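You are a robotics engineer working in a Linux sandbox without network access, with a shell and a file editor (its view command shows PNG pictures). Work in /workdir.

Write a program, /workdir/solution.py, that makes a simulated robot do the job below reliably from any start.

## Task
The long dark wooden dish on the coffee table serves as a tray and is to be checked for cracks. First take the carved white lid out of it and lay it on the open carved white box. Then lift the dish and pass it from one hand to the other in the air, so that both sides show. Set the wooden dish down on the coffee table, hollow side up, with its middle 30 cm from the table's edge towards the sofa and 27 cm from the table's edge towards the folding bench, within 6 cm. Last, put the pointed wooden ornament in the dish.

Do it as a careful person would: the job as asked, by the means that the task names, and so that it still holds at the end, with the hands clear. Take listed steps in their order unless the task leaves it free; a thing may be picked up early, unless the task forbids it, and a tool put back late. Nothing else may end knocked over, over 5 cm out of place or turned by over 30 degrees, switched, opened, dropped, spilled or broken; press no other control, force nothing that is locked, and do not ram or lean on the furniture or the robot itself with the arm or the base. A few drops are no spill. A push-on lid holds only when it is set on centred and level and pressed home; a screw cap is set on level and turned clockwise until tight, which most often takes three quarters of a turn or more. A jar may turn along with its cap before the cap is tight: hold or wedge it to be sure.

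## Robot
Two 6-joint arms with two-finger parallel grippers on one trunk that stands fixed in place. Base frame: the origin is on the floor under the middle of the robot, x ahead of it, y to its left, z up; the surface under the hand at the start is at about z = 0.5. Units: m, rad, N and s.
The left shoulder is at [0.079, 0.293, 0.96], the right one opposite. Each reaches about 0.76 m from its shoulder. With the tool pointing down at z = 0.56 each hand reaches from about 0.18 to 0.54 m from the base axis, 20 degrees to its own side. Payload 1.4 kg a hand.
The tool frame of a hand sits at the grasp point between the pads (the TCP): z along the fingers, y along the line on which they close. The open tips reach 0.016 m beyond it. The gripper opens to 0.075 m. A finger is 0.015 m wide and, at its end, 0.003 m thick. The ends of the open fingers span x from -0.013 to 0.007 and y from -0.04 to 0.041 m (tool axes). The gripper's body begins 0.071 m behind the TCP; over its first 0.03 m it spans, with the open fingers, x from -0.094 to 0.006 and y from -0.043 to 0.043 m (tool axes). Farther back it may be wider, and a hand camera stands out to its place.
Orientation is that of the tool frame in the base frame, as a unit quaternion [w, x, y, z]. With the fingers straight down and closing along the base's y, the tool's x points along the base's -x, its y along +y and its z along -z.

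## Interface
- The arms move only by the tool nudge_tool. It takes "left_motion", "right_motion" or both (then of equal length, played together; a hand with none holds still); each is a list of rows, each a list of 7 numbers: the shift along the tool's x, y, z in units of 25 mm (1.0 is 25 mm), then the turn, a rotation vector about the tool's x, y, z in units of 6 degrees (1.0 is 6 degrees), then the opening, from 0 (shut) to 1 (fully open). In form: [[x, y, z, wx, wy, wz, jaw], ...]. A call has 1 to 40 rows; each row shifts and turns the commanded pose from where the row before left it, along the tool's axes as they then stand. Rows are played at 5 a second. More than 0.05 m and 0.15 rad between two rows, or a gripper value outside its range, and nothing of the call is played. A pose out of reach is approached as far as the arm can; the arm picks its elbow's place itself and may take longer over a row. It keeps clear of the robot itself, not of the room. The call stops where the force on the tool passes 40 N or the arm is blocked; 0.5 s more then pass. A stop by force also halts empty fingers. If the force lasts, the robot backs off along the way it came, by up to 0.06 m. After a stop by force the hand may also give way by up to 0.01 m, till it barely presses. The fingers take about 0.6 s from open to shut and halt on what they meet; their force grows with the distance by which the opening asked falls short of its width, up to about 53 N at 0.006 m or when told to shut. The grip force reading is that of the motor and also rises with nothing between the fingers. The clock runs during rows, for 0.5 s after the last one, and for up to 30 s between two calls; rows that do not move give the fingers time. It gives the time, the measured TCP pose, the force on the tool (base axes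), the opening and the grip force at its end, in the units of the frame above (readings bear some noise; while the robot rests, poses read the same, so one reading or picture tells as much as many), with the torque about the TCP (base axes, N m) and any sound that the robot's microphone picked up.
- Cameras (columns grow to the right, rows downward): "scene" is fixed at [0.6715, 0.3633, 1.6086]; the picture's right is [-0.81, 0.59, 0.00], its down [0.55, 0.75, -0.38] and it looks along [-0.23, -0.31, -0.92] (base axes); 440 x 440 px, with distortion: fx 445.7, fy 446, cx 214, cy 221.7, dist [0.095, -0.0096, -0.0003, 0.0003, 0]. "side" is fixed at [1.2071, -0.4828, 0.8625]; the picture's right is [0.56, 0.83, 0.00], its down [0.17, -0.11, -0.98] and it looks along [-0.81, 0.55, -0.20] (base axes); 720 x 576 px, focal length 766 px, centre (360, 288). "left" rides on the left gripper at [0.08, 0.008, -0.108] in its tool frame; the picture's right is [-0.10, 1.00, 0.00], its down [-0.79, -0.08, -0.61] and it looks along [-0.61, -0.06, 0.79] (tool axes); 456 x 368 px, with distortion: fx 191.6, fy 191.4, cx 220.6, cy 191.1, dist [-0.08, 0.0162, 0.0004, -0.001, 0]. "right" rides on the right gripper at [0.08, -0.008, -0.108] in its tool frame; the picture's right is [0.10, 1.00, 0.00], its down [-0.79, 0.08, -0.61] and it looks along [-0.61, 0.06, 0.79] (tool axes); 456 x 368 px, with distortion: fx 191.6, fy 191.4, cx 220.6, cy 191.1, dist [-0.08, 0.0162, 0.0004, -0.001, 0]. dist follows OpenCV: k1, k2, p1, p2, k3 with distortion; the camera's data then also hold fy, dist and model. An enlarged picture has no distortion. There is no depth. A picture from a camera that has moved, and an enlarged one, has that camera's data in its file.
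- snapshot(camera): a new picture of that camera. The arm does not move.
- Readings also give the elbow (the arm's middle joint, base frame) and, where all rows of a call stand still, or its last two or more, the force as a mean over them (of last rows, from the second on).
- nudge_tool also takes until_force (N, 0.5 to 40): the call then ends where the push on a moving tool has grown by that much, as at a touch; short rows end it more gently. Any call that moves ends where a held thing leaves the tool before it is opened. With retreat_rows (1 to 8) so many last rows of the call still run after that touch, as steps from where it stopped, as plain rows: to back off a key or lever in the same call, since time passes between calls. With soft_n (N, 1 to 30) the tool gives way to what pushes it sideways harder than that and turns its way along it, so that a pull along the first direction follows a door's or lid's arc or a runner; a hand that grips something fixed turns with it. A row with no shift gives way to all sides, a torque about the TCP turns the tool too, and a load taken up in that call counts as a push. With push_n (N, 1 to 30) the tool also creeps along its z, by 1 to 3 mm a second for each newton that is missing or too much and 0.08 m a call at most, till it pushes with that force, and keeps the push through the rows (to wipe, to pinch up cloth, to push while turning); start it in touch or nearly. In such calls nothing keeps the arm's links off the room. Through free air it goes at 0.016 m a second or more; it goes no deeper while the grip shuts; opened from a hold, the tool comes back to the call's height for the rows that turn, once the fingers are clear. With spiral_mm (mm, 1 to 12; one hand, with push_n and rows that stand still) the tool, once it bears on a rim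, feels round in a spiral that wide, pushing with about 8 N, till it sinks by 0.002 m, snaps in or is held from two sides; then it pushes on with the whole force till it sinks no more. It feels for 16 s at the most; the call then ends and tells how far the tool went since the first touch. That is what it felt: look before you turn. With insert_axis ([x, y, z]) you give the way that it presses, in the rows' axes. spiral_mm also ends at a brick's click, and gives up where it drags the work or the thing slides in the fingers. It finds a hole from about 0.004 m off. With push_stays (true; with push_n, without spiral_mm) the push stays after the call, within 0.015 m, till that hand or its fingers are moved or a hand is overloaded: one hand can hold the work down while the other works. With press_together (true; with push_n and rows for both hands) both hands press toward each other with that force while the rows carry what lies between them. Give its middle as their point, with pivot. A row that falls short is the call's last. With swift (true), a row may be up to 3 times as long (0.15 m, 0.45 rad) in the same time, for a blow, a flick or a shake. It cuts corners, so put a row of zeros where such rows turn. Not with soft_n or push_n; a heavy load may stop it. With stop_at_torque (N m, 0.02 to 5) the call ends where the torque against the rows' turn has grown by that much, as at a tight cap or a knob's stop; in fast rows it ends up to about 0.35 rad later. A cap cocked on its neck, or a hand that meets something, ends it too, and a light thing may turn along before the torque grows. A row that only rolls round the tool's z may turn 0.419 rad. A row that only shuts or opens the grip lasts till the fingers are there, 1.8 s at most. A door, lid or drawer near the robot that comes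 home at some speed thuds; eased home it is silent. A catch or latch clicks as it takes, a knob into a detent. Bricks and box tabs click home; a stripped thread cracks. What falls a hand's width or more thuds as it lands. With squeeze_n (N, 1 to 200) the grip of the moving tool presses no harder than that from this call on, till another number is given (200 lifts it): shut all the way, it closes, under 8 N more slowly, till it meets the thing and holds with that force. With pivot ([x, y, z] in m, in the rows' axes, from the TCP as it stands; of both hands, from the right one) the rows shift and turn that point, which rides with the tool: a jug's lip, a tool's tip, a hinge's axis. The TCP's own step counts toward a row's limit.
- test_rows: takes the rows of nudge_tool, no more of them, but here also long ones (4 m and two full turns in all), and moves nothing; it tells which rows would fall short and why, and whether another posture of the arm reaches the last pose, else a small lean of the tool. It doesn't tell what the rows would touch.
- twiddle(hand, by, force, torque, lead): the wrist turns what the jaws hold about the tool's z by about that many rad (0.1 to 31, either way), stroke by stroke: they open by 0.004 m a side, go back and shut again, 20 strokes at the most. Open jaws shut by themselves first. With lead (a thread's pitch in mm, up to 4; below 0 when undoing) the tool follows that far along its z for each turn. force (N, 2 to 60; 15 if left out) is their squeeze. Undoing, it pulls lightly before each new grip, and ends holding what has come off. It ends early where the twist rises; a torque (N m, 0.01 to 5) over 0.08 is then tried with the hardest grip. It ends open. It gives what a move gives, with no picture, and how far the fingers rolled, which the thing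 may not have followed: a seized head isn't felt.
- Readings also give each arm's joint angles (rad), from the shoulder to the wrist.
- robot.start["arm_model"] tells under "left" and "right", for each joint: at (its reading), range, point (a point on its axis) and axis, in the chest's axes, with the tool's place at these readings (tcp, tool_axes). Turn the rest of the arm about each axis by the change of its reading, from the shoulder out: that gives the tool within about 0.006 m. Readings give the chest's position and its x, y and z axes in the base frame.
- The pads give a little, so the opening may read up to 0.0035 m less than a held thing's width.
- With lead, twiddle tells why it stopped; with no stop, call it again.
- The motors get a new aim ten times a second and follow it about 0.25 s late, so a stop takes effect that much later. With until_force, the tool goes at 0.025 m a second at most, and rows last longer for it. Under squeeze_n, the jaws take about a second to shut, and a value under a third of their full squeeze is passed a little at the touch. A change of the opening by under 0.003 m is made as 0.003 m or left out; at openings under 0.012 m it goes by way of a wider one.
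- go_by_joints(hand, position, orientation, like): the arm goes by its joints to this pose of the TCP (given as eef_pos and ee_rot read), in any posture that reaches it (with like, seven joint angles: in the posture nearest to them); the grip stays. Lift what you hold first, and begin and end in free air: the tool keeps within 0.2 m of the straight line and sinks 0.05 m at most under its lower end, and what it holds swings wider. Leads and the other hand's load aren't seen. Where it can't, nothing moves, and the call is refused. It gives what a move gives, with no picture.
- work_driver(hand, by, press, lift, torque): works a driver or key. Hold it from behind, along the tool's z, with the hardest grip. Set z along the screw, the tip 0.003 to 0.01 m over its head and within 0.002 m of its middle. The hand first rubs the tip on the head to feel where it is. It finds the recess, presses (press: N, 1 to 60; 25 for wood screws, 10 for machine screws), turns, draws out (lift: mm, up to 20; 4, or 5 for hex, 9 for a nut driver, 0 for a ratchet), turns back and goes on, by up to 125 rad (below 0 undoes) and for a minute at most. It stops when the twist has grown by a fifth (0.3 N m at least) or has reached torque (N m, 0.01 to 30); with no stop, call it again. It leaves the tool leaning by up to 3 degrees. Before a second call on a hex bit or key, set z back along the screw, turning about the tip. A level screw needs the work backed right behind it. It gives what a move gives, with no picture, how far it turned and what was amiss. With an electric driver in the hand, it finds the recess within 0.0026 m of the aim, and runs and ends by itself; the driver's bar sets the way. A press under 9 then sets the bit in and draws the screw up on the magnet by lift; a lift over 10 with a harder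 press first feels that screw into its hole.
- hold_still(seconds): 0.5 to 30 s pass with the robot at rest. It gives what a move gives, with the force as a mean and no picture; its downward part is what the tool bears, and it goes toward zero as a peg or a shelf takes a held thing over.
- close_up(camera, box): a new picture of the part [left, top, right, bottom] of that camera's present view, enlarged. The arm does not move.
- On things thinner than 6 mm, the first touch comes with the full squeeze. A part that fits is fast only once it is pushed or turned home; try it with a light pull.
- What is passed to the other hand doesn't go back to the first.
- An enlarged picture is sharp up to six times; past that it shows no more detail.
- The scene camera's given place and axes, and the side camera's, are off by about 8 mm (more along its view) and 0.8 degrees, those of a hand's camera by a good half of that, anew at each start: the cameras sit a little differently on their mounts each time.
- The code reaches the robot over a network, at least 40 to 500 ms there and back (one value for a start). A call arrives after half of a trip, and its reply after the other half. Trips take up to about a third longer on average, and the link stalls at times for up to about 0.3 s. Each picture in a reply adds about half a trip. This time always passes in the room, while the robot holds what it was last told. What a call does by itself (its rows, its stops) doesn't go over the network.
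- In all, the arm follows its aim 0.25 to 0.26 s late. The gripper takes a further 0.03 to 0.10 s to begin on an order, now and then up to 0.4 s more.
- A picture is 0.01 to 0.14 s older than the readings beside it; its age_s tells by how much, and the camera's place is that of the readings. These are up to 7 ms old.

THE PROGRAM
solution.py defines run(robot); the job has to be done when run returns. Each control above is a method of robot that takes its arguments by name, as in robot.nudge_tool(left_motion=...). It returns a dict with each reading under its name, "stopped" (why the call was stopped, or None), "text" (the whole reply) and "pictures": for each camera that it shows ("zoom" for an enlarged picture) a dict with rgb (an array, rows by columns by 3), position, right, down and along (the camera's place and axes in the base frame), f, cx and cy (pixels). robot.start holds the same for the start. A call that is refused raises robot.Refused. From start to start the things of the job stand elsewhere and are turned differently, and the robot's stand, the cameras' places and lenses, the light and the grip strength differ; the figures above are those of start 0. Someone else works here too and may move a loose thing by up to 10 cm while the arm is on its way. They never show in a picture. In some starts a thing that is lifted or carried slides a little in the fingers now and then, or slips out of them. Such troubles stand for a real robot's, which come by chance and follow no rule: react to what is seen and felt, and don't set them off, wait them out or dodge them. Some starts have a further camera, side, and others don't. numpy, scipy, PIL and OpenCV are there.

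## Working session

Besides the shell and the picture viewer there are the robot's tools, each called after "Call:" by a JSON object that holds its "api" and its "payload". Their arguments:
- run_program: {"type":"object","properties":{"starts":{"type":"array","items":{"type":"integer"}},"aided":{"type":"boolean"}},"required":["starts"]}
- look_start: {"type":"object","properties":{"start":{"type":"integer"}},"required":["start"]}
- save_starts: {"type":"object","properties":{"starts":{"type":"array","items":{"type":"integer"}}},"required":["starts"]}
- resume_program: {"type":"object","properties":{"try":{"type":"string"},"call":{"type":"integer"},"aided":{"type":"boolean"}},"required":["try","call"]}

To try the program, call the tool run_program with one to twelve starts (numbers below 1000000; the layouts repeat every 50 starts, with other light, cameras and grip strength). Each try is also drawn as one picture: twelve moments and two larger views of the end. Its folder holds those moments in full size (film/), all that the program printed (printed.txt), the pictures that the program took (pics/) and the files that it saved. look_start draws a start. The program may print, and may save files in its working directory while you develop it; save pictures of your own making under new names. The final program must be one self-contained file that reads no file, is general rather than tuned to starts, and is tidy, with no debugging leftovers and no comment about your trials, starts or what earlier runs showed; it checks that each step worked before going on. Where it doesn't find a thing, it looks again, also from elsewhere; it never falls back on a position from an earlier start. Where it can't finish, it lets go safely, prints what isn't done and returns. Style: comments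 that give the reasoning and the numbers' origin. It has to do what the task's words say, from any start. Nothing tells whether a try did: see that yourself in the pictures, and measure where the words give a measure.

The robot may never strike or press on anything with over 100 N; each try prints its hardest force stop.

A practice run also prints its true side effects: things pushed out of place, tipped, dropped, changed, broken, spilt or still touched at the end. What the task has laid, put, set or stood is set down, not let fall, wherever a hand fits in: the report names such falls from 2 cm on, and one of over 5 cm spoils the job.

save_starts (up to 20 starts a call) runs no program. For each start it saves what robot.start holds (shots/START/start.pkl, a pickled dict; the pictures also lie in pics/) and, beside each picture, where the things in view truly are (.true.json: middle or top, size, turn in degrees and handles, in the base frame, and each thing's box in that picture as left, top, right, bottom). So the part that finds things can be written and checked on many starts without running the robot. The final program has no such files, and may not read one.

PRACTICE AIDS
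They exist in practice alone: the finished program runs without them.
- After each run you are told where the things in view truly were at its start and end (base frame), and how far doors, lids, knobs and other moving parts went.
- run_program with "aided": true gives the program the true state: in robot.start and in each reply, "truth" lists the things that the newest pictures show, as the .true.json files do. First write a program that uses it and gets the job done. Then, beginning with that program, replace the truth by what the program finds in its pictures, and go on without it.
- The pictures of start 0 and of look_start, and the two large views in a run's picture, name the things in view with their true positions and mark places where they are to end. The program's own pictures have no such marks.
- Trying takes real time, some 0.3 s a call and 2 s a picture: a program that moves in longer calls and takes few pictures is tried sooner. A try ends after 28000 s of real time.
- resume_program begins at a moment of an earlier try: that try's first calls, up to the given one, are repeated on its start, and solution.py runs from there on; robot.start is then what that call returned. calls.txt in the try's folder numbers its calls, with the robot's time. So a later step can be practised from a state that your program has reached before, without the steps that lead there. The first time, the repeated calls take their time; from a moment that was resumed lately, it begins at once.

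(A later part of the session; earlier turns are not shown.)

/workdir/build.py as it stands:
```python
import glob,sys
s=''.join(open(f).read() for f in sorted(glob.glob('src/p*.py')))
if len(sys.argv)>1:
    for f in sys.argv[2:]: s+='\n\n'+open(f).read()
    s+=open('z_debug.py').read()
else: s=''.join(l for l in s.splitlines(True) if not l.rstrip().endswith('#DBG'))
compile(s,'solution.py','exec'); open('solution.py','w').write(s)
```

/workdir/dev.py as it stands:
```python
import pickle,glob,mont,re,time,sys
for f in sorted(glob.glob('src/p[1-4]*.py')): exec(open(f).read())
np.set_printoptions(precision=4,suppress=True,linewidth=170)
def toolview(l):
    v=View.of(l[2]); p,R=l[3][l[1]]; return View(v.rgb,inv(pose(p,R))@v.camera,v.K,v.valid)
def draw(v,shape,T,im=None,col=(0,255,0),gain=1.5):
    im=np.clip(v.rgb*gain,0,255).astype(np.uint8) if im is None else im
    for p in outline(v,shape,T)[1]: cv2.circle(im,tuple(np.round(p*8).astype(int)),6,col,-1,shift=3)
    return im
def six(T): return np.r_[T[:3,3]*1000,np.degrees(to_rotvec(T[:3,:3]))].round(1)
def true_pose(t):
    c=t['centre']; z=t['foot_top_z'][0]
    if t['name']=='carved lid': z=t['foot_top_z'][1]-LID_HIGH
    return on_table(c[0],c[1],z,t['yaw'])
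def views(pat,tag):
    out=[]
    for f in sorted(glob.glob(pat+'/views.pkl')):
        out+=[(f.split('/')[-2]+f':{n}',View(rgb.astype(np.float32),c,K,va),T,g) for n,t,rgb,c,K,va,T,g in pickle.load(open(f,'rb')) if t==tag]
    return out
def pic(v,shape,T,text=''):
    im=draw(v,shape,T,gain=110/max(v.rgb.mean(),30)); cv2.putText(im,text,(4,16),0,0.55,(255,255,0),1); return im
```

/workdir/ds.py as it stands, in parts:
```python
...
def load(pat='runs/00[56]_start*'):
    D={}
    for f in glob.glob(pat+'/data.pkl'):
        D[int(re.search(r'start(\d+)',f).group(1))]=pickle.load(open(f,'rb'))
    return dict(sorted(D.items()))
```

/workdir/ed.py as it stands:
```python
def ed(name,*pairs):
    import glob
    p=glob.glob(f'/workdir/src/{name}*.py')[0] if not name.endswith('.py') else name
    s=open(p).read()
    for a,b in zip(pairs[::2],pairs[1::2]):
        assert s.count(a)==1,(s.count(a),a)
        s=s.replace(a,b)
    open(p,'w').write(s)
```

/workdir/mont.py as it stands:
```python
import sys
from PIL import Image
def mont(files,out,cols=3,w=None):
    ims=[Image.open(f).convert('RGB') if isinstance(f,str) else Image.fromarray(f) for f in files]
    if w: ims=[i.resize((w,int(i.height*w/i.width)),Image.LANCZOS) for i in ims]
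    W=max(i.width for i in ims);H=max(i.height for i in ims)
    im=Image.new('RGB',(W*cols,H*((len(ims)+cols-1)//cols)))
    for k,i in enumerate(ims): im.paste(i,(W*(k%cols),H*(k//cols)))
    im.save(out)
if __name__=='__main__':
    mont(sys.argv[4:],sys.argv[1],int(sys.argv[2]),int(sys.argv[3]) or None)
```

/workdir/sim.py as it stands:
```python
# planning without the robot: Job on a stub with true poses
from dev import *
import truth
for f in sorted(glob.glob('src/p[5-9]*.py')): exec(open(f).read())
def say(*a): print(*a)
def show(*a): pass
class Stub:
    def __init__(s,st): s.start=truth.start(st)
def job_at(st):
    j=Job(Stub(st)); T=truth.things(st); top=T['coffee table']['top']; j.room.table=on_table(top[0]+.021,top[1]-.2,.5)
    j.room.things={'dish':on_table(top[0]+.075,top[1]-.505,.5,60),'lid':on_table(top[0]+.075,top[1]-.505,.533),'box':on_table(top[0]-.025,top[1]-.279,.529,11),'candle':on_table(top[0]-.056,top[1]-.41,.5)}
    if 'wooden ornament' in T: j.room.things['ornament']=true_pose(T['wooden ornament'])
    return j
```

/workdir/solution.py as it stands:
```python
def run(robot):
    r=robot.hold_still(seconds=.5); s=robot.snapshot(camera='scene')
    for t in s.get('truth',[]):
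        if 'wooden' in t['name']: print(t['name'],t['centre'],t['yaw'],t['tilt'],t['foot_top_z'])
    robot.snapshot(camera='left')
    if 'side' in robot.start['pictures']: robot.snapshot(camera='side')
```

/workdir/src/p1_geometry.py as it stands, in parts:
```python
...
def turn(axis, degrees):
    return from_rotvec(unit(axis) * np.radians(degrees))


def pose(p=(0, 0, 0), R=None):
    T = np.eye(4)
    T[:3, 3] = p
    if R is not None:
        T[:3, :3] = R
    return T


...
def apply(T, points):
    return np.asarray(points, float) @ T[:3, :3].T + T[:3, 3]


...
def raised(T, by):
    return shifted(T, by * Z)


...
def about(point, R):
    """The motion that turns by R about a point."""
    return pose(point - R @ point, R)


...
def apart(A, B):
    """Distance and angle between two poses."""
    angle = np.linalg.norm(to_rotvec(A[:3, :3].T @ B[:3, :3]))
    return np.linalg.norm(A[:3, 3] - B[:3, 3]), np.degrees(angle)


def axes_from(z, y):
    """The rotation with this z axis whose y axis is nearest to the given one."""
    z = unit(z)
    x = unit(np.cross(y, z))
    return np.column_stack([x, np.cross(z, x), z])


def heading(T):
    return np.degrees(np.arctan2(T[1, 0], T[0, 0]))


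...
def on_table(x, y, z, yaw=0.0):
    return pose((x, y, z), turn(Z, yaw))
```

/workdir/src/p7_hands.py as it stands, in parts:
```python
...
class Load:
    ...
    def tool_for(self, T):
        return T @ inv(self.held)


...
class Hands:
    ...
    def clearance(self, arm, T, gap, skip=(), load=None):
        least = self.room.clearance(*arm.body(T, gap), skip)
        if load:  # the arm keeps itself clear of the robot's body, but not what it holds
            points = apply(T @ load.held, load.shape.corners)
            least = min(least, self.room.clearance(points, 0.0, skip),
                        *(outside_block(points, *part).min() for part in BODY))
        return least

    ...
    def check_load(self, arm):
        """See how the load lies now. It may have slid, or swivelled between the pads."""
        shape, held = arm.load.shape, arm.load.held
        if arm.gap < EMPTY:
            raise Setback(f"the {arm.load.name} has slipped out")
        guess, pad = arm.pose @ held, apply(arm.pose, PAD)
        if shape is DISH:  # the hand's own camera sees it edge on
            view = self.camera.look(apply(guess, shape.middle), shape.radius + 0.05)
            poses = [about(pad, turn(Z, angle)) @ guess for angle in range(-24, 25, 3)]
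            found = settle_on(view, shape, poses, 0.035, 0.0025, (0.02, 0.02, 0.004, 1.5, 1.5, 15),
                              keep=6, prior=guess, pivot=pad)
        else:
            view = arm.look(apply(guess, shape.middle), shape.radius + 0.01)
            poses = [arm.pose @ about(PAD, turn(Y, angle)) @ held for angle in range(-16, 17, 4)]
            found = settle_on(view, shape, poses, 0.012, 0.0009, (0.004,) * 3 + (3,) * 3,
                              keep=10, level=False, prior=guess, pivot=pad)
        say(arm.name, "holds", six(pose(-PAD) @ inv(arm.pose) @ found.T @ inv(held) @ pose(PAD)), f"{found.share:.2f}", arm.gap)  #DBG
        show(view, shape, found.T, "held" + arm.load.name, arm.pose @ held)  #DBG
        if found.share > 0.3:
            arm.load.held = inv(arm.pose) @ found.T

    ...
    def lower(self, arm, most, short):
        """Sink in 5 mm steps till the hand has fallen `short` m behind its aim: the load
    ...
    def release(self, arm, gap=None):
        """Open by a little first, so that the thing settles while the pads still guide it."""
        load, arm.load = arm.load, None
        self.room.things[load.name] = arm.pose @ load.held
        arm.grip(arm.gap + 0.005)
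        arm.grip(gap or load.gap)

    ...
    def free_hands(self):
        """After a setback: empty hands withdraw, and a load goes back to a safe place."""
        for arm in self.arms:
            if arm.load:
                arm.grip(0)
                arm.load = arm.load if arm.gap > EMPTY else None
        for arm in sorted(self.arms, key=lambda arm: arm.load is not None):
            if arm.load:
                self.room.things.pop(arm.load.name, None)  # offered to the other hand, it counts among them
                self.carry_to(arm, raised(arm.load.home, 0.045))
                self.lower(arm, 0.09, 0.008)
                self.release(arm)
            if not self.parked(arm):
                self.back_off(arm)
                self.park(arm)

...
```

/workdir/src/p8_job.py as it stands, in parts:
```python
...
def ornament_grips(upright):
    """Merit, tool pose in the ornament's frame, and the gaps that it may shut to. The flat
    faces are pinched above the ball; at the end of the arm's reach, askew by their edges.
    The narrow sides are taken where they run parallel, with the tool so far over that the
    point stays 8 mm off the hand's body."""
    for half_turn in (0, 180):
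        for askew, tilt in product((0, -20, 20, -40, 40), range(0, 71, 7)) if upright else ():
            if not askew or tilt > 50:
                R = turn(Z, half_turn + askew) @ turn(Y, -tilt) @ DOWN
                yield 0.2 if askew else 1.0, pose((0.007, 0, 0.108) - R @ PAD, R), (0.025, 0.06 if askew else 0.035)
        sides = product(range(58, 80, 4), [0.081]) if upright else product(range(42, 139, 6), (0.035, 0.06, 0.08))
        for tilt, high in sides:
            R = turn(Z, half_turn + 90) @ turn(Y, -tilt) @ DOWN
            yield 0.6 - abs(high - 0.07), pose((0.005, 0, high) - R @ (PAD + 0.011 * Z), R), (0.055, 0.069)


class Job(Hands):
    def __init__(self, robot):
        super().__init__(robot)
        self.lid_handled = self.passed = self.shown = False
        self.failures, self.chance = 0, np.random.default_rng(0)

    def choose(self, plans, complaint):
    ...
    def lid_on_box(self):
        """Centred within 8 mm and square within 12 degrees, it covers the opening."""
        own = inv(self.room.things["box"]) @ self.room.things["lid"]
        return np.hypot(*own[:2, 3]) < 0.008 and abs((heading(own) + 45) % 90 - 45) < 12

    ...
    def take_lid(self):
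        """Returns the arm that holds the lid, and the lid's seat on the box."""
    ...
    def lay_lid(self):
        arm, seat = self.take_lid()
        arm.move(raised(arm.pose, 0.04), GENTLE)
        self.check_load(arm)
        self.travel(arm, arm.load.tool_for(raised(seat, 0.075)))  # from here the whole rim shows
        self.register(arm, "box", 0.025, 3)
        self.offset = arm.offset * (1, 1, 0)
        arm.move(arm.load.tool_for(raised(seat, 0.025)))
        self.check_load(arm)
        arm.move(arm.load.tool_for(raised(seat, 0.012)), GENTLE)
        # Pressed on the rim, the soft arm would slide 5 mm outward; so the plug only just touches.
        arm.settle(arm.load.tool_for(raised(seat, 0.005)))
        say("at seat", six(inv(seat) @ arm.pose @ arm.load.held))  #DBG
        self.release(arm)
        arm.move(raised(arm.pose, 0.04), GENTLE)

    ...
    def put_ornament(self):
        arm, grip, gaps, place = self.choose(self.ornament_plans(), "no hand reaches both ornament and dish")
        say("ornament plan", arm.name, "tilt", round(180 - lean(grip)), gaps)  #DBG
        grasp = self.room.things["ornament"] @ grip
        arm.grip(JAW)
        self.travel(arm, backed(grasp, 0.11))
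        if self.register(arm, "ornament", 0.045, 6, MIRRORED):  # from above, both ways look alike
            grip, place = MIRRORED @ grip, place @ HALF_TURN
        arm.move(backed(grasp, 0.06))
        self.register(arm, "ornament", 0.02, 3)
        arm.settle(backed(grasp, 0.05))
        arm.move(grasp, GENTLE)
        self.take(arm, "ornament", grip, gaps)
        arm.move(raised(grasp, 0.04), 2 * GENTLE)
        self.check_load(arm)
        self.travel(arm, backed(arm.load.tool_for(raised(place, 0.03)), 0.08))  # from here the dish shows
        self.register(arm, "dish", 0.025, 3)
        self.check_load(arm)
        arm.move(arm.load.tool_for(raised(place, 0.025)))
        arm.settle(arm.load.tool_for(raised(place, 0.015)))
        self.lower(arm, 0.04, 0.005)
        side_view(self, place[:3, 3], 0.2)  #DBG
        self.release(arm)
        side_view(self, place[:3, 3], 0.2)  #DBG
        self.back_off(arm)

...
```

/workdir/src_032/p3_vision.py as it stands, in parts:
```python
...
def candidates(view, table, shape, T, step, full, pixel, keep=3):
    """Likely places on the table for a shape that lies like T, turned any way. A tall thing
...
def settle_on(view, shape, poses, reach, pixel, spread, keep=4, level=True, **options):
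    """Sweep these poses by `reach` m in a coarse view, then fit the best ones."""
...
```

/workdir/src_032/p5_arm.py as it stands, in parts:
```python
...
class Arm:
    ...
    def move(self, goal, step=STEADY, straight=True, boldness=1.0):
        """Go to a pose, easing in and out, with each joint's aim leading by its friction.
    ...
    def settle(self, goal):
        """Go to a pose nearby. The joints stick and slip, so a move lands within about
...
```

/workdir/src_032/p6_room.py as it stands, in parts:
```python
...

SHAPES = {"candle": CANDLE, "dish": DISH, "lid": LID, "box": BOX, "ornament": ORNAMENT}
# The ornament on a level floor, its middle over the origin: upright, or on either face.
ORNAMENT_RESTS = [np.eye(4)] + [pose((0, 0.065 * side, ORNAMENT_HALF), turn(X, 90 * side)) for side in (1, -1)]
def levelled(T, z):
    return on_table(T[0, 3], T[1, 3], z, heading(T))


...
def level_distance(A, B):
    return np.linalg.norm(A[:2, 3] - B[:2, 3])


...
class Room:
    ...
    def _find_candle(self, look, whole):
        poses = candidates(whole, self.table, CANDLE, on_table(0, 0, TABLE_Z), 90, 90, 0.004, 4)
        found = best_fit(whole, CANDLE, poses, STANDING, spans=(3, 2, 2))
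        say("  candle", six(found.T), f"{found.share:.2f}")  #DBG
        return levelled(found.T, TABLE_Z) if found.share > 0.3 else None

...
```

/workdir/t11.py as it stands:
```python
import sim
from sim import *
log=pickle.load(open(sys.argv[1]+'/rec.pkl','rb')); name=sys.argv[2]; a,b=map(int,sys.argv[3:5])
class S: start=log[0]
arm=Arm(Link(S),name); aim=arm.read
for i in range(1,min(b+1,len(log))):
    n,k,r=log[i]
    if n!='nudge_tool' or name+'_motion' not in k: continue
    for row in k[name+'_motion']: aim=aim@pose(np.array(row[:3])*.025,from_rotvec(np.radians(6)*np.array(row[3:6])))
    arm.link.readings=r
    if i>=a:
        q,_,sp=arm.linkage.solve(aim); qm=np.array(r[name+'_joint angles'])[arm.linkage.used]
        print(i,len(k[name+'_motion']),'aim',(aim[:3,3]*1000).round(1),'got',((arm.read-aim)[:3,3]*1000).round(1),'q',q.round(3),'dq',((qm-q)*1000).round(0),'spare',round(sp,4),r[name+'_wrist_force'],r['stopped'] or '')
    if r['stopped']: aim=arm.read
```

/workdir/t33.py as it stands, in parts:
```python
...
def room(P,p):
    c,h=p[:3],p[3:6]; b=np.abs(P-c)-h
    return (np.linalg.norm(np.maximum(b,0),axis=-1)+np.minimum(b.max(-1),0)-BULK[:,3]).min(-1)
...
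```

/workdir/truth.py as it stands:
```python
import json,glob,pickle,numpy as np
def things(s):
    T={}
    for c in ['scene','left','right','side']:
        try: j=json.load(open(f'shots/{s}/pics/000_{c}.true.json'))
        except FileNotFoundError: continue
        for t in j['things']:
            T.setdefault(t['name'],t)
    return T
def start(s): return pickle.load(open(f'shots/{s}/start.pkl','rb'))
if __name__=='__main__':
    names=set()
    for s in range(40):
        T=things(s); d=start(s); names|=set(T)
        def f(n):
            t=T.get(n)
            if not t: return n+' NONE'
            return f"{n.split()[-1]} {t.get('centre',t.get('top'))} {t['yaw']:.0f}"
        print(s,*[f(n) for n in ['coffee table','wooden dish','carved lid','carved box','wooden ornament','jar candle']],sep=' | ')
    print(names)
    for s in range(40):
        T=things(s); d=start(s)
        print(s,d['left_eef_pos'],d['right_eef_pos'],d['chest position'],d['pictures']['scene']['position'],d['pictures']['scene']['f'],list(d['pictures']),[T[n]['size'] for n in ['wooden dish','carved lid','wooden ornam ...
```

```bash
cd /workdir; python t11.py runs/034_start133 left 101 110; python t11.py runs/027_start33 left 100 112 | tail -9; sed -n '/STEP put/,$p' runs/027_start33/dbg.txt | head -16; d=runs/034_start133; python mont.py v/a.png 3 500 $d/d102_ornament.jpg $d/d104_ornament.jpg $d/d109_heldornament.jpg
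```

```text
101 4 aim [568.8 170.9 626.9] got [-0.9  0.9  2.7] q [ 0.225  1.326  1.826 -1.093  1.481 -0.059] dq [ -2. -14.  10.   9.  -4.  -4.] spare 0.1538 [-2.4, 1.2, 3.4] 
103 5 aim [615.8 144.4 583.1] got [2.7 1.3 7.9] q [ 0.247  1.572  1.419 -0.972  1.456 -0.087] dq [ -3. -22.  17.  -7.   5.   5.] spare 0.0871 [-4.7, 1.6, 6.3] 
105 5 aim [630.7 135.8 580. ] got [2.4 1.6 7.6] q [ 0.263  1.607  1.306 -0.886  1.492 -0.071] dq [ -6. -19.  19. -13. -14.  -6.] spare 0.0715 [-3.1, 1.0, 3.5] 
106 12 aim [671.5 122.1 555.2] got [3.  1.1 6.5] q [ 0.271  1.835  0.825 -0.625  1.508 -0.066] dq [ -2. -18.  20. -14.  -2.  -4.] spare 0.0219 [-9.4, 3.3, 8.4] 
107 1 aim [671.5 122.1 555.2] got [3.4 0.3 6.5] q [ 0.271  1.835  0.825 -0.625  1.508 -0.066] dq [ -2. -16.  15. -12.  -2.  -4.] spare 0.0219 [-1.8, 0.8, 2.7] 
108 6 aim [679.  123.  609.9] got [-14.9   3.8 -22.8] q [ 0.264  1.627  1.061 -0.68   1.495 -0.078] dq [ 1. 24. 11. 24.  6.  5.] spare 0.0429 [4.7, -1.6, -8.1] 
110 4 aim [672.6 124.7 644.2] got [-13.1   3.5 -21.4] q [ 0.264  1.471  1.229 -0.67   1.496 -0.078] dq [ 1. 26. 12. 10.  3.  3.] spare 0.0618 [6.1, -2.5, -9.2] 
101 3 aim [634.9 135.5 595.7] got [ -6.8   3.1 -10. ] q [ 0.262  1.558  1.34  -0.875  1.493 -0.061] dq [-4. 13.  6.  4. -4. -2.] spare 0.076 [-3.6, 0.6, 2.0] 
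102 2 aim [636.3 135.1 598. ] got [ -6.4   3.7 -10. ] q [ 0.262  1.554  1.34  -0.875  1.493 -0.061] dq [-4. 15.  2.  4. -4. -2.] spare 0.076 [3.5, -1.2, -6.2] 
103 12 aim [665.6 120.6 556.3] got [5.  2.3 7.6] q [ 0.273  1.801  0.879 -0.623  1.5   -0.05 ] dq [ -6. -16.  11.  -9.  -6.  -6.] spare 0.0261 [-10.2, 2.8, 7.7] 
104 1 aim [665.6 120.6 556.3] got [4.8 0.7 7.8] q [ 0.273  1.801  0.879 -0.623  1.5   -0.05 ] dq [ -4. -17.  11.  -7.  -3.  -6.] spare 0.0261 [-2.7, 1.3, 3.1] 
105 6 aim [673.  121.8 610.5] got [-13.9   4.4 -21.6] q [ 0.265  1.6    1.098 -0.666  1.487 -0.062] dq [-0. 25.  7. 20.  4.  3.] spare 0.0468 [4.3, -1.4, -6.0] 
107 4 aim [663.4 124.5 641.1] got [-10.8   3.3 -20.4] q [ 0.265  1.45   1.265 -0.648  1.486 -0.062] dq [-0. 28. -3. 21.  5. -1.] spare 0.0663 [5.2, -1.0, -5.9] 
108 26 aim [448.6 236.  704.3] got [ -6.9   1.9 -10.6] q [ 0.5    0.929  2.052 -0.139  2.677  1.258] dq [ -6.  15.  13. -15. -35. -19.] spare 0.1975 [0.9, 0.6, -4.6] 
109 4 aim [445.6 244.7 657.7] got [-3.3 -2.5 -3. ] q [ 0.489  1.104  1.979 -0.214  2.698  1.265] dq [  1.  -6.   7.   8. -31.  -8.] spare 0.1829 [-2.4, 1.5, 3.9] 
112 6 aim [477.8 309.5 629.4] got [-3.2 -1.  -1.8] q [ 0.304  1.277  1.961 -0.768  2.678  0.829] dq [  1.  -5.   9.  11. -13.   0.] spare 0.1795 [-0.6, -1.5, 1.5] 
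[91] STEP put_ornament
[91] plan score 0.48
[91] ornament plan left tilt 62 (0.055, 0.069)
[92] plan score 0.07
[92] left travel False 0 0.04
[95] left sees ornament [ 0.6 -2.6 -2.7] [  9.3 -15.1 -14.5] 0.89 109
[95] left sees ornament [-0.5  1.1  1.6] [ -1.4 -15.3  -9.8] 0.58 125
[95]    offset [  2.  -10.6  19.2] skew [-1.8  2.3 -2.5]
[97] left sees ornament [0.2 1.6 0.2] [ 0.2 -5.2  1.8] 0.83 93
[97]    offset [-1.  -4.9 15.6] skew [-1.8  0.8 -2.1]
[98]    settle [ 0.2 -2.8  0.2]
[99]    settle [2.7 1.2 0. ]
[100]    settle [ 4.1 -3.2 -1.3]
[101]    settle [ 3.1 -0.3 -0.4]
[102]    settle [ 0.3  0.5 -0. ]
[104] gap 0.0638 53.9
```

```bash
cd /workdir; cat > t37.py <<'E'
# held-ornament fit variants on recorded views
import sim
from sim import *
from multiprocessing import Pool
V=[v for v in views('runs/03[24]_*','heldornament')]
mount=pose((0.08,0.008,-0.108),axes_from([-0.61,-0.06,0.79],[-0.79,-0.08,-0.61]))
def one(k):
    n,view,T,guess=V[k]; tool=view.camera@inv(mount); pad=apply(tool,PAD); out=[]
    for sz,drops in ((.004,(0,)),(.012,(0,.012,.024)),(.02,(0,.012,.024))):
        poses=[raised(about(pad,turn(tool[:3,1],a))@guess,-d) for d in drops for a in range(-16,17,4)]
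        f=settle_on(view,ORNAMENT,poses,.012,.0009,(.004,.004,sz,3,3,3),keep=10 if len(drops)==1 else 16,level=False,prior=guess,pivot=pad)
        M=f.T@inv(guess); out.append(f'{((apply(M,pad)-pad)*1000).round(1)} {apart(f.T,guess)[1]:.1f} {f.share:.2f}'.ljust(34))
    return n[4:].ljust(14)+''.join(out)
with Pool(2) as p:
    for l in p.map(one,range(len(V))): print(l)
E
python t37.py
```

```text
start34:116   [ 0.5  0.4 -0.1] 2.3 0.85         [ 0.5  0.2 -0.2] 2.1 0.84         [ 0.5  0.2 -0.2] 2.1 0.84         
start34:120   [-0.3  0.4  2.9] 0.3 0.97         [-0.1  0.4  3.3] 0.5 0.97         [-0.1  0.4  3.3] 0.4 0.97         
start72:106   [3.2 0.  3.7] 0.4 0.89            [2.6 1.  3.8] 0.8 0.90            [2.6 1.  3.8] 0.8 0.90            
start72:110   [1.6 1.1 0.3] 4.1 0.90            [1.6 1.1 0.3] 4.1 0.90            [1.6 1.1 0.3] 4.1 0.90            
start73:144   [ 1.1 -0.9 -2.8] 2.5 0.80         [ 0.3 -1.1  2.7] 2.0 0.75         [ 0.3 -1.1  2.7] 2.0 0.75         
start73:148   [-1.1  2.6  4.4] 0.7 0.95         [-1.   2.6  4.9] 0.6 0.95         [-1.   2.6  4.9] 0.6 0.95         
start74:113   [-4.5 -1.4  3.8] 1.4 0.79         [-3.3 -1.5  2.3] 2.6 0.82         [-3.3 -1.5  2.4] 2.6 0.82         
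start74:117   [0.4 0.  0.6] 1.3 0.96            [0.3 0.1 0.7] 1.2 0.96            [0.3 0.1 0.7] 1.2 0.96            
start76:102   [ 2.1 -0.4 -2.9] 0.9 0.68         [ 2.2 -0.4 -3.9] 0.7 0.68         [ 2.1 -0.4 -4. ] 0.7 0.68         
start76:106   [-1.2  1.5  1.9] 2.0 0.95         [-1.5  1.7  1.9] 2.1 0.95         [-1.5  1.7  1.9] 2.1 0.95         
start78:111   [-1.7 -2.2  1.1] 2.3 0.84         [-1.7 -2.2  1.2] 2.3 0.84         [-1.7 -2.2  1.2] 2.3 0.84         
start78:115   [-0.9  1.2  1.4] 0.7 0.93         [-0.8  1.2  1.6] 0.7 0.93         [-0.8  1.2  1.6] 0.7 0.93         
start81:106   [ 0.1  1.8 -1.2] 1.5 0.91         [ 0.2  1.9 -2.2] 1.6 0.91         [ 0.2  2.  -2.2] 1.7 0.91         
start81:110   [-1.   0.3  1.9] 1.7 0.91         [-0.8  0.2  2.5] 1.6 0.92         [-0.7  0.1  2.8] 1.6 0.92         
start82:104   [-3.4 -1.1 -1.5] 1.0 0.82         [-3.5 -1.1 -1.5] 0.9 0.82         [-3.5 -1.1 -1.6] 0.9 0.82         
start82:108   [-0.8  2.3  4.7] 1.2 0.92         [-0.7  2.4  5. ] 1.3 0.92         [-0.7  2.4  5. ] 1.3 0.92         
start85:108   [-1.7 -0.1  0.3] 1.1 0.86         [-1.5 -0.1  0.9] 1.0 0.86         [-1.5 -0.1  0.9] 1.0 0.86         
start85:112   [ 0.8 -1.  -5.6] 0.7 0.86         [ 1.  -1.5 -9.7] 1.5 0.87         [  1.   -1.3 -11.3] 1.6 0.82      
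start87:108   [-1.5  0.1  5.2] 1.7 0.73         [-0.8  0.   6.7] 2.6 0.75         [-0.8  0.   6.8] 2.6 0.75         
start87:112   [-0.3  1.5 -9.4] 8.3 0.81         [ -0.4   0.9 -11.1] 7.9 0.80      [ -0.3   0.9 -11.4] 7.8 0.79      
start88:105   [3.  1.  2.6] 3.5 0.88            [3.2 0.9 2.4] 3.6 0.88            [3.2 0.9 2.5] 3.6 0.88            
start88:109   [1.1 0.4 0.1] 2.0 0.87            [1.1 0.4 0.1] 2.0 0.87            [1.1 0.4 0.1] 2.0 0.87            
start89:113   [ 1.8 -0.7  1.2] 2.2 0.80         [ 1.8 -0.6  1.2] 2.3 0.80         [ 1.8 -0.6  1.2] 2.3 0.80         
start89:117   [-0.7  1.5  0.6] 0.7 0.83         [-0.7  1.6  0.7] 0.7 0.83         [-0.7  1.6  0.7] 0.7 0.83         
start100:108  [0.  0.1 5.3] 0.7 0.81            [0.1 0.1 5.4] 0.6 0.80            [0.1 0.1 5.4] 0.6 0.80            
start100:112  [ 1.5 -0.4 -0.8] 2.6 0.70         [ 1.1 -0.9 -0.7] 2.4 0.71         [ 1.1 -0.9 -0.7] 2.4 0.71         
start101:109  [ 1.8 -0.7 -0.1] 1.5 0.80         [ 2.  -0.8  0.1] 1.7 0.82         [ 2.  -0.9  0.3] 1.8 0.82         
start101:113  [ 2.  -2.2  1.1] 3.4 0.85         [ 1.  -1.3  6.6] 1.5 0.86         [ 1.  -1.3  6.6] 1.5 0.86         
start104:109  [-1.9  2.9  2. ] 2.0 0.87         [-1.8  2.9  2. ] 2.0 0.87         [-1.8  2.9  2. ] 2.0 0.87         
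start104:114  [-0.1 -0.   2.5] 0.4 0.91         [-0.1  0.   2.9] 0.5 0.92         [-0.1  0.   2.9] 0.5 0.92         
start106:112  [4.  0.6 2.8] 1.6 0.89            [4.4 0.4 2.8] 2.0 0.89            [4.4 0.4 2.8] 2.0 0.89            
start106:116  [ 0.7  0.6 -0. ] 1.6 0.91         [ 0.7  0.6 -0. ] 1.6 0.91         [ 0.7  0.6 -0. ] 1.6 0.91         
start108:149  [-2.7 -1.9  0.1] 3.0 0.79         [ -5.6  -1.6 -27.5] 3.1 0.91      [ -5.6  -1.7 -27.5] 3.1 0.91      
start108:153  [0.1 0.2 0.6] 1.9 0.78            [ -0.5   2.5 -27.2] 4.6 0.88      [ -0.5   2.5 -27.2] 4.6 0.88      
start108:160  [-0.6 -0.5  0.5] 1.8 0.81         [ -3.6  -1.8 -30.6] 4.2 0.91      [ -3.6  -1.8 -30.7] 4.2 0.91      
start108:186  [-2.  -1.1 -1. ] 2.9 0.75         [ -6.    0.4 -30.8] 3.2 0.85      [ -6.2   0.4 -30.9] 3.2 0.85      
start108:190  [-1.2  0.5  0.5] 2.7 0.76         [ -0.9   3.  -26.2] 3.2 0.90      [ -0.9   3.  -26.3] 3.3 0.91      
start108:197  [ 0.4 -1.7 -0.3] 0.7 0.72         [ -2.7  -0.8 -30.1] 4.3 0.92      [ -2.8  -0.9 -30.2] 4.3 0.92      
start108:222  [1.8 1.2 2.9] 5.0 0.85            [1.8 1.2 2.9] 5.0 0.85            [1.8 1.2 2.9] 5.0 0.85            
start108:226  [ 1.6  1.1 -0.3] 2.7 0.87         [ 1.6  1.1 -0.3] 2.7 0.87         [ 1.6  1.1 -0.3] 2.7 0.87         
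start114:106  [-0.7  2.5  1.1] 2.1 0.77         [-0.6  2.4  1.1] 2.1 0.77         [-0.5  2.2  1.3] 1.9 0.76         
start114:110  [-0.9  0.8  0.5] 1.5 0.83         [-0.6  0.9  0.3] 1.7 0.83         [-0.3  0.6  0.5] 1.8 0.83         
start120:117  [-0.2 -1.3  2.6] 2.2 0.83         [ 0.6 -1.4  0.8] 2.9 0.82         [ 0.6 -1.4  0.8] 2.9 0.82         
start120:121  [ 0.4  0.3 -2.5] 0.9 0.92         [ 0.3  0.3 -4.1] 1.0 0.91         [ 0.3  0.3 -4.3] 1.0 0.91         
start125:107  [3.8 1.7 5.5] 2.8 0.87            [3.8 1.6 5.5] 2.8 0.87            [3.8 1.6 5.5] 2.8 0.87            
start125:111  [1.8 0.5 0.3] 2.4 0.89            [1.8 0.5 0.3] 2.4 0.89            [1.8 0.5 0.3] 2.4 0.89            
start129:140  [-0.4  2.2  0.4] 0.4 0.87         [-0.4  2.2  0.5] 0.4 0.88         [-0.4  2.2  0.5] 0.3 0.88         
start129:144  [ 0.2  0.1 -0.3] 1.6 0.94         [ 0.2 -0.1 -0.4] 1.5 0.94         [ 0.2 -0.1 -0.4] 1.5 0.94         
start133:109  [3.  2.2 9.4] 3.1 0.91            [3.2 2.  9.5] 3.2 0.91            [3.2 2.  9.5] 3.2 0.91            
start133:114  [ 0.4 -0.2  0.4] 2.7 0.88         [ 0.3 -0.2  0.3] 2.6 0.88         [ 0.3 -0.2  0.3] 2.6 0.88         
start136:119  [2.2 0.3 1.2] 1.2 0.93            [2.1 0.3 1.3] 1.2 0.93            [2.2 0.3 1.3] 1.2 0.93            
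start136:123  [ 0.7 -0.4 -0.6] 3.1 0.87         [ 0.7 -0.4 -0.6] 3.1 0.87         [ 0.7 -0.4 -0.6] 3.1 0.87         
start72:106   [0.5 2.6 1.8] 0.8 0.89            [0.5 2.6 1.8] 0.8 0.89            [0.5 2.6 1.8] 0.8 0.89            
start72:110   [2.6 1.8 0.1] 4.9 0.90            [2.6 1.8 0.1] 4.9 0.90            [2.6 1.8 0.1] 4.9 0.90            
```

```bash
cd /workdir; python - <<'E'
from ed import ed
ed('p7','''            poses = [arm.pose @ about(PAD, turn(Y, angle)) @ held for angle in range(-16, 17, 4)]
            found = settle_on(view, shape, poses, 0.012, 0.0009, (0.004,) * 3 + (3,) * 3,
                              keep=10, level=False, prior=guess, pivot=pad)
''','''            play = 0.012 if shape is ORNAMENT else 0.004  # its point can slide 34 mm down the pads
            poses = [raised(arm.pose @ about(PAD, turn(Y, angle)) @ held, -slide)
                     for slide, angle in product(np.arange(0, 3 * play, 0.012), range(-16, 17, 4))]
            found = settle_on(view, shape, poses, 0.012, 0.0009, (0.004, 0.004, play, 3, 3, 3),
                              keep=16, level=False, prior=guess, pivot=pad)
''')
ed('p6','''SHAPES = {"candle": CANDLE, "dish": DISH, "lid": LID, "box": BOX, "ornament": ORNAMENT}
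''','''# In the order of the search: each find rules out a place for those after it.
SHAPES = {"dish": DISH, "lid": LID, "box": BOX, "candle": CANDLE, "ornament": ORNAMENT}
''','''        poses = candidates(whole, self.table, CANDLE, on_table(0, 0, TABLE_Z), 90, 90, 0.004, 4)
''','''        white = [self.things[name] for name in ("lid", "box") if name in self.things]
        poses = [T for T in candidates(whole, self.table, CANDLE, on_table(0, 0, TABLE_Z), 90, 90, 0.004, 6)
                 if all(level_distance(T, other) > CANDLE_RADIUS + 0.01 for other in white)]
''')
ed('p8','''        self.lid_handled = self.passed = self.shown = False
''','''        self.lid_handled = self.passed = self.shown = False
        self.lid_came_from = None
''','''        """Centred within 8 mm and square within 12 degrees, it covers the opening."""
        own = inv(self.room.things["box"]) @ self.room.things["lid"]
        return''','''        """Centred within 8 mm and square within 12 degrees, it covers the opening. The box
        under it is hidden and may have shifted; that shows when the lid, lifted and laid
        again on the box as the hand sees it, comes back to the same place."""
        lid, before = self.room.things["lid"], self.lid_came_from
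        if before is not None and level_distance(lid, before) < 0.005 and lid[2, 3] > TABLE_Z + BOX_FOOT + BOX_HIGH:
            self.room.things["box"] = levelled(lid, TABLE_Z + BOX_FOOT)
        own = inv(self.room.things["box"]) @ lid
        return''','''        arm, seat = self.take_lid()
        arm.move(raised(arm.pose, 0.04), GENTLE)
''','''        self.lid_came_from = None
        arm, seat = self.take_lid()
        home = arm.load.home
        arm.move(raised(arm.pose, 0.04), GENTLE)
''','''        arm.move(arm.load.tool_for(raised(seat, 0.012)), GENTLE)
        # Pressed on the rim, the soft arm would slide 5 mm outward; so the plug only just touches.
        arm.settle(arm.load.tool_for(raised(seat, 0.005)))
''','''        # Pressed on the rim, the soft arm would slide 5 mm outward and drag the box along; so
        # the plug stays 3 mm over it, and the lower fingertip 2 mm.
        tips = apply(inv(arm.load.held), [FINGERTIP + side * LID_HALF * Y for side in (1, -1)])
        height = max(LID_PLUG + 0.003, 0.002 - tips[:, 2].min())
        say("height", round(height, 4))  #DBG
        arm.move(arm.load.tool_for(raised(seat, height + 0.007)), GENTLE)
        arm.settle(arm.load.tool_for(raised(seat, height)))
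''','''        self.release(arm)
        arm.move(raised(arm.pose, 0.04), GENTLE)
''','''        self.release(arm)
        self.lid_came_from = home
        arm.move(raised(arm.pose, 0.04), GENTLE)
''','product(range(58, 80, 4), [0.081])','product(range(54, 80, 4), [0.084])',
'''        arm.move(arm.load.tool_for(raised(place, 0.025)))
        arm.settle(arm.load.tool_for(raised(place, 0.015)))
        self.lower(arm, 0.04, 0.005)
''','''        # The camera may hang over the dish's rising end. Then the ornament lands leaning away
        # from it and rights itself; it would take 14 degrees to topple it.
        for angle in (0, 2, 4, 6):
            tool = about(place[:3, 3], turn(arm.pose[:3, 1], angle)) @ arm.load.tool_for(place)
            if self.clearance(arm, tool, JAW) > 0.01:
                break
        say("lean", angle)  #DBG
        arm.move(raised(tool, 0.03))
        arm.settle(raised(tool, 0.02))
        self.lower(arm, 0.045, 0.005)
''')
E
python t10.py 3 6 7 8 22 25 29 33 36 38 | cut -c1-150; cat t30.py t31.py
```

```text
3 [0.44 0.28] [ 0.14 -0.11]  0.9|lid 15| 0.67| 0.6|meet [ 580 -120 730] 70 x -5 yaw 40 roll 8| 0.5|110| 0.59|l 0.069 t54 15s
6 [0.44 0.33] [ 0.13 -0.2 ]  0.84|lid 18| 0.92| 0.65|meet [ 580 -120 730] 40 x -5 yaw 40 roll 8| 0.53|110| 0.59|l 0.069 t54 15s
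7 [0.44 0.33] [ 0.16 -0.24]  0.84|lid 18| 0.92| 0.65|meet [ 580 -120 730] 40 x -5 yaw 40 roll 8| 0.53|110| 0.59|l 0.069 t54 20s
8 [0.49 0.38] [ 0.12 -0.1 ]  0.45|lid 36| 0.91| 0.59|meet [ 580 -120 730] 40 x -5 yaw 50 roll 8| 0.5|110| 1.0|l 0.035 t42 17s
22 [0.44 0.33] [ 0.16 -0.19]  0.84|lid 18| 0.92| 0.65|meet [ 580 -120 730] 40 x -5 yaw 40 roll 8| 0.53|110| 0.59|l 0.069 t54 16s
25 [0.49 0.28] [ 0.19 -0.21]  0.8|lid 21| 0.66| 0.13|meet [ 580 -120 730] 60 x -4 yaw 30 roll 8| 0.56|110| 0.14|l 0.069 t66 16s
29 [0.44 0.38] [ 0.19 -0.18]  0.68|lid 27| 0.93| 0.68|meet [ 580 -120 730] 40 x -5 yaw 50 roll 8| 0.52|110| 0.68|l 0.035 t70 18s
33 [0.49 0.33] [ 0.18 -0.21]  0.73|lid 24| 0.91| 0.43|meet [ 580 -120 730] 40 x -5 yaw 50 roll 8| 0.53|110| 0.42|l 0.069 t62 14s
36 [0.44 0.23] [ 0.15 -0.17]  0.9|lid 15| 0.66| 0.56|meet [ 580 -120 730] 50 x -5 yaw 40 roll 8| 0.41|110| 0.59|l 0.069 t54 10s
38 [0.49 0.33] [ 0.13 -0.18]  0.73|lid 24| 0.91| 0.59|meet [ 580 -120 730] 40 x -5 yaw 50 roll 8| 0.53|110| 0.59|l 0.069 t54 9s
# can a toppled ornament be put in the dish?
import sim
from sim import *
from multiprocessing import Pool
sim.say=lambda *a:None
def one(st):
    j=job_at(st); O=j.room.things['ornament']
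    first,meeting,second,place=j.plan_pass(j.right,j.left); j.room.things['dish']=levelled(place,.5); out=[]
    for s in (1,-1):
        T=O@pose((0,s*.08,0))@ORNAMENT_RESTS[2 if s>0 else 1]; j.room.things['ornament']=T
        if j.room.clearance(apply(T,ORNAMENT.corners),skip=('ornament','table'))<0: out.append('blocked'); continue
        t0=time.time(); P=list(j.ornament_plans()); out.append(f"{apply(T,ORNAMENT.middle)[:2].round(2)} {heading(T):.0f} {max([p[0] for p in P],default=-1):.2f} {time.time()-t0:.1f}s")
    return st,out
with Pool(2) as p:
    for l in p.map(one,range(0,40,2)): print(*l)
# lying ornament: picks and puts
import sim
from sim import *
from multiprocessing import Pool
sim.say=lambda *a:None
def one(st):
    j=job_at(st); O=j.room.things['ornament']
    first,meeting,second,place=j.plan_pass(j.right,j.left); D=j.room.things['dish']=levelled(place,.5); out=[]
    for s in (1,-1):
        rest=ORNAMENT_RESTS[2 if s>0 else 1]
        T=O@pose((0,s*.08,0))@rest; j.room.things['ornament']=T
        if j.room.clearance(apply(T,ORNAMENT.corners),skip=('ornament','table'))<0: continue
        res=[]
        for leans in ((0,),(0,-18,18)):
            picks=both=both2=0
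            for arm,ht,tilt,high,ln in product(j.arms,(0,180),range(42,139,8),(.035,.06,.08),leans):
                R=turn(Z,ht+90)@turn(Y,-tilt)@DOWN; g0=pose((.005,0,high)-R@(PAD+.011*Z),R); g=about(np.array((.005,0,high)),turn(Z,ln))@g0
                tool=shifted(T@g,Z*abs(ln)*.0004)
                if j.comfort(arm,[tool,backed(tool,.07),raised(tool,.08)],skip=('ornament',))>0:
                    picks=1
                    for yaw,ask,roll,pitch in product((90,-90),(0,-25,25),(0,-18,18),(0,-20,20)):
                        P=D@on_table(0,0,.035+abs(roll)*.0005+abs(pitch)*.001,yaw+ask)@pose(R=turn(Y,roll)@turn(X,pitch))@rest; tool=P@g0
                        if j.comfort(arm,[tool,backed(tool,.07)],skip=('ornament',))>0:
                            both2=1
                            if not pitch: both=1; break
                if both: break
            res+=[picks,both,both2]
        out.append(res)
    return out
with Pool(2) as p: R=np.array(sum(p.map(one,range(0,40)),[])); print(len(R),R.mean(0))
```

```bash
cd /workdir; python - <<'E'
from ed import ed
ed('p8','product(range(54, 80, 4), [0.084])','product(range(56, 76, 3), [0.084])',
'''        lid, before = self.room.things["lid"], self.lid_came_from
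        if before is not None and level_distance(lid, before) < 0.005 and lid[2, 3] > TABLE_Z + BOX_FOOT + BOX_HIGH:
            self.room.things["box"] = levelled(lid, TABLE_Z + BOX_FOOT)
        own = inv(self.room.things["box"]) @ lid
        return np.hypot(*own[:2, 3]) < 0.008 and abs((heading(own) + 45) % 90 - 45) < 12
''','''        lid, box, before = self.room.things["lid"], self.room.things["box"], self.lid_came_from
        off = level_distance(lid, box)
        centred = off < 0.008 and abs((heading(inv(box) @ lid) + 45) % 90 - 45) < 12
        came_back = off < BOX_HALF and before is not None and level_distance(lid, before) < 0.005
        if centred or came_back:  # from now on, all that counts is that it stays there
            self.room.things["box"] = levelled(lid, TABLE_Z + BOX_FOOT)
        return centred or came_back
''')
E
python t25.py 'runs/034_*' 2>&1 | tail -14 | cut -c1-200; python build.py dev
```

```text
034_start100 [692. 170. 500.] 157 lean 1 0.93 | [497. 392. 528.] 154 lean 3 0.95
034_start101 [633. 173. 500.] -12 lean 0 0.66 | [449. 361. 527.] -52 lean 2 0.71
034_start104 [421. 227. 497.] -63 lean 1 0.69 | [448. 362. 526.] 111 lean 3 0.7
034_start106 [557. 108. 500.] 76 lean 0 0.76 | [429. 298. 528.] 138 lean 6 0.94
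034_start108 [592. 283. 499.] 45 lean 1 0.29 | [456. 384. 528.] 133 lean 1 0.54
034_start114 [649. 240. 500.] -50 lean 1 0.85 | [520. 357. 528.] -34 lean 4 0.92
034_start120 [439. 268. 500.] -78 lean 1 0.78 | [423. 394. 528.] 109 lean 1 0.89
034_start125 [679.  93. 499.] 83 lean 0 0.64 | [478. 294. 528.] 123 lean 3 0.89
034_start129 [637. 193. 499.] 44 lean 1 0.55 | [447. 361. 528.] 141 lean 5 0.9
034_start133 [682. 112. 500.] -113 lean 1 0.68 | [501. 324. 528.] 136 lean 4 0.9
034_start136 [605.  50. 499.] 64 lean 0 0.74 | [452. 221. 528.] 128 lean 5 0.89
034_start72 [610. 145. 499.] 48 lean 1 0.64 | [455. 334. 528.] 138 lean 4 0.92
```

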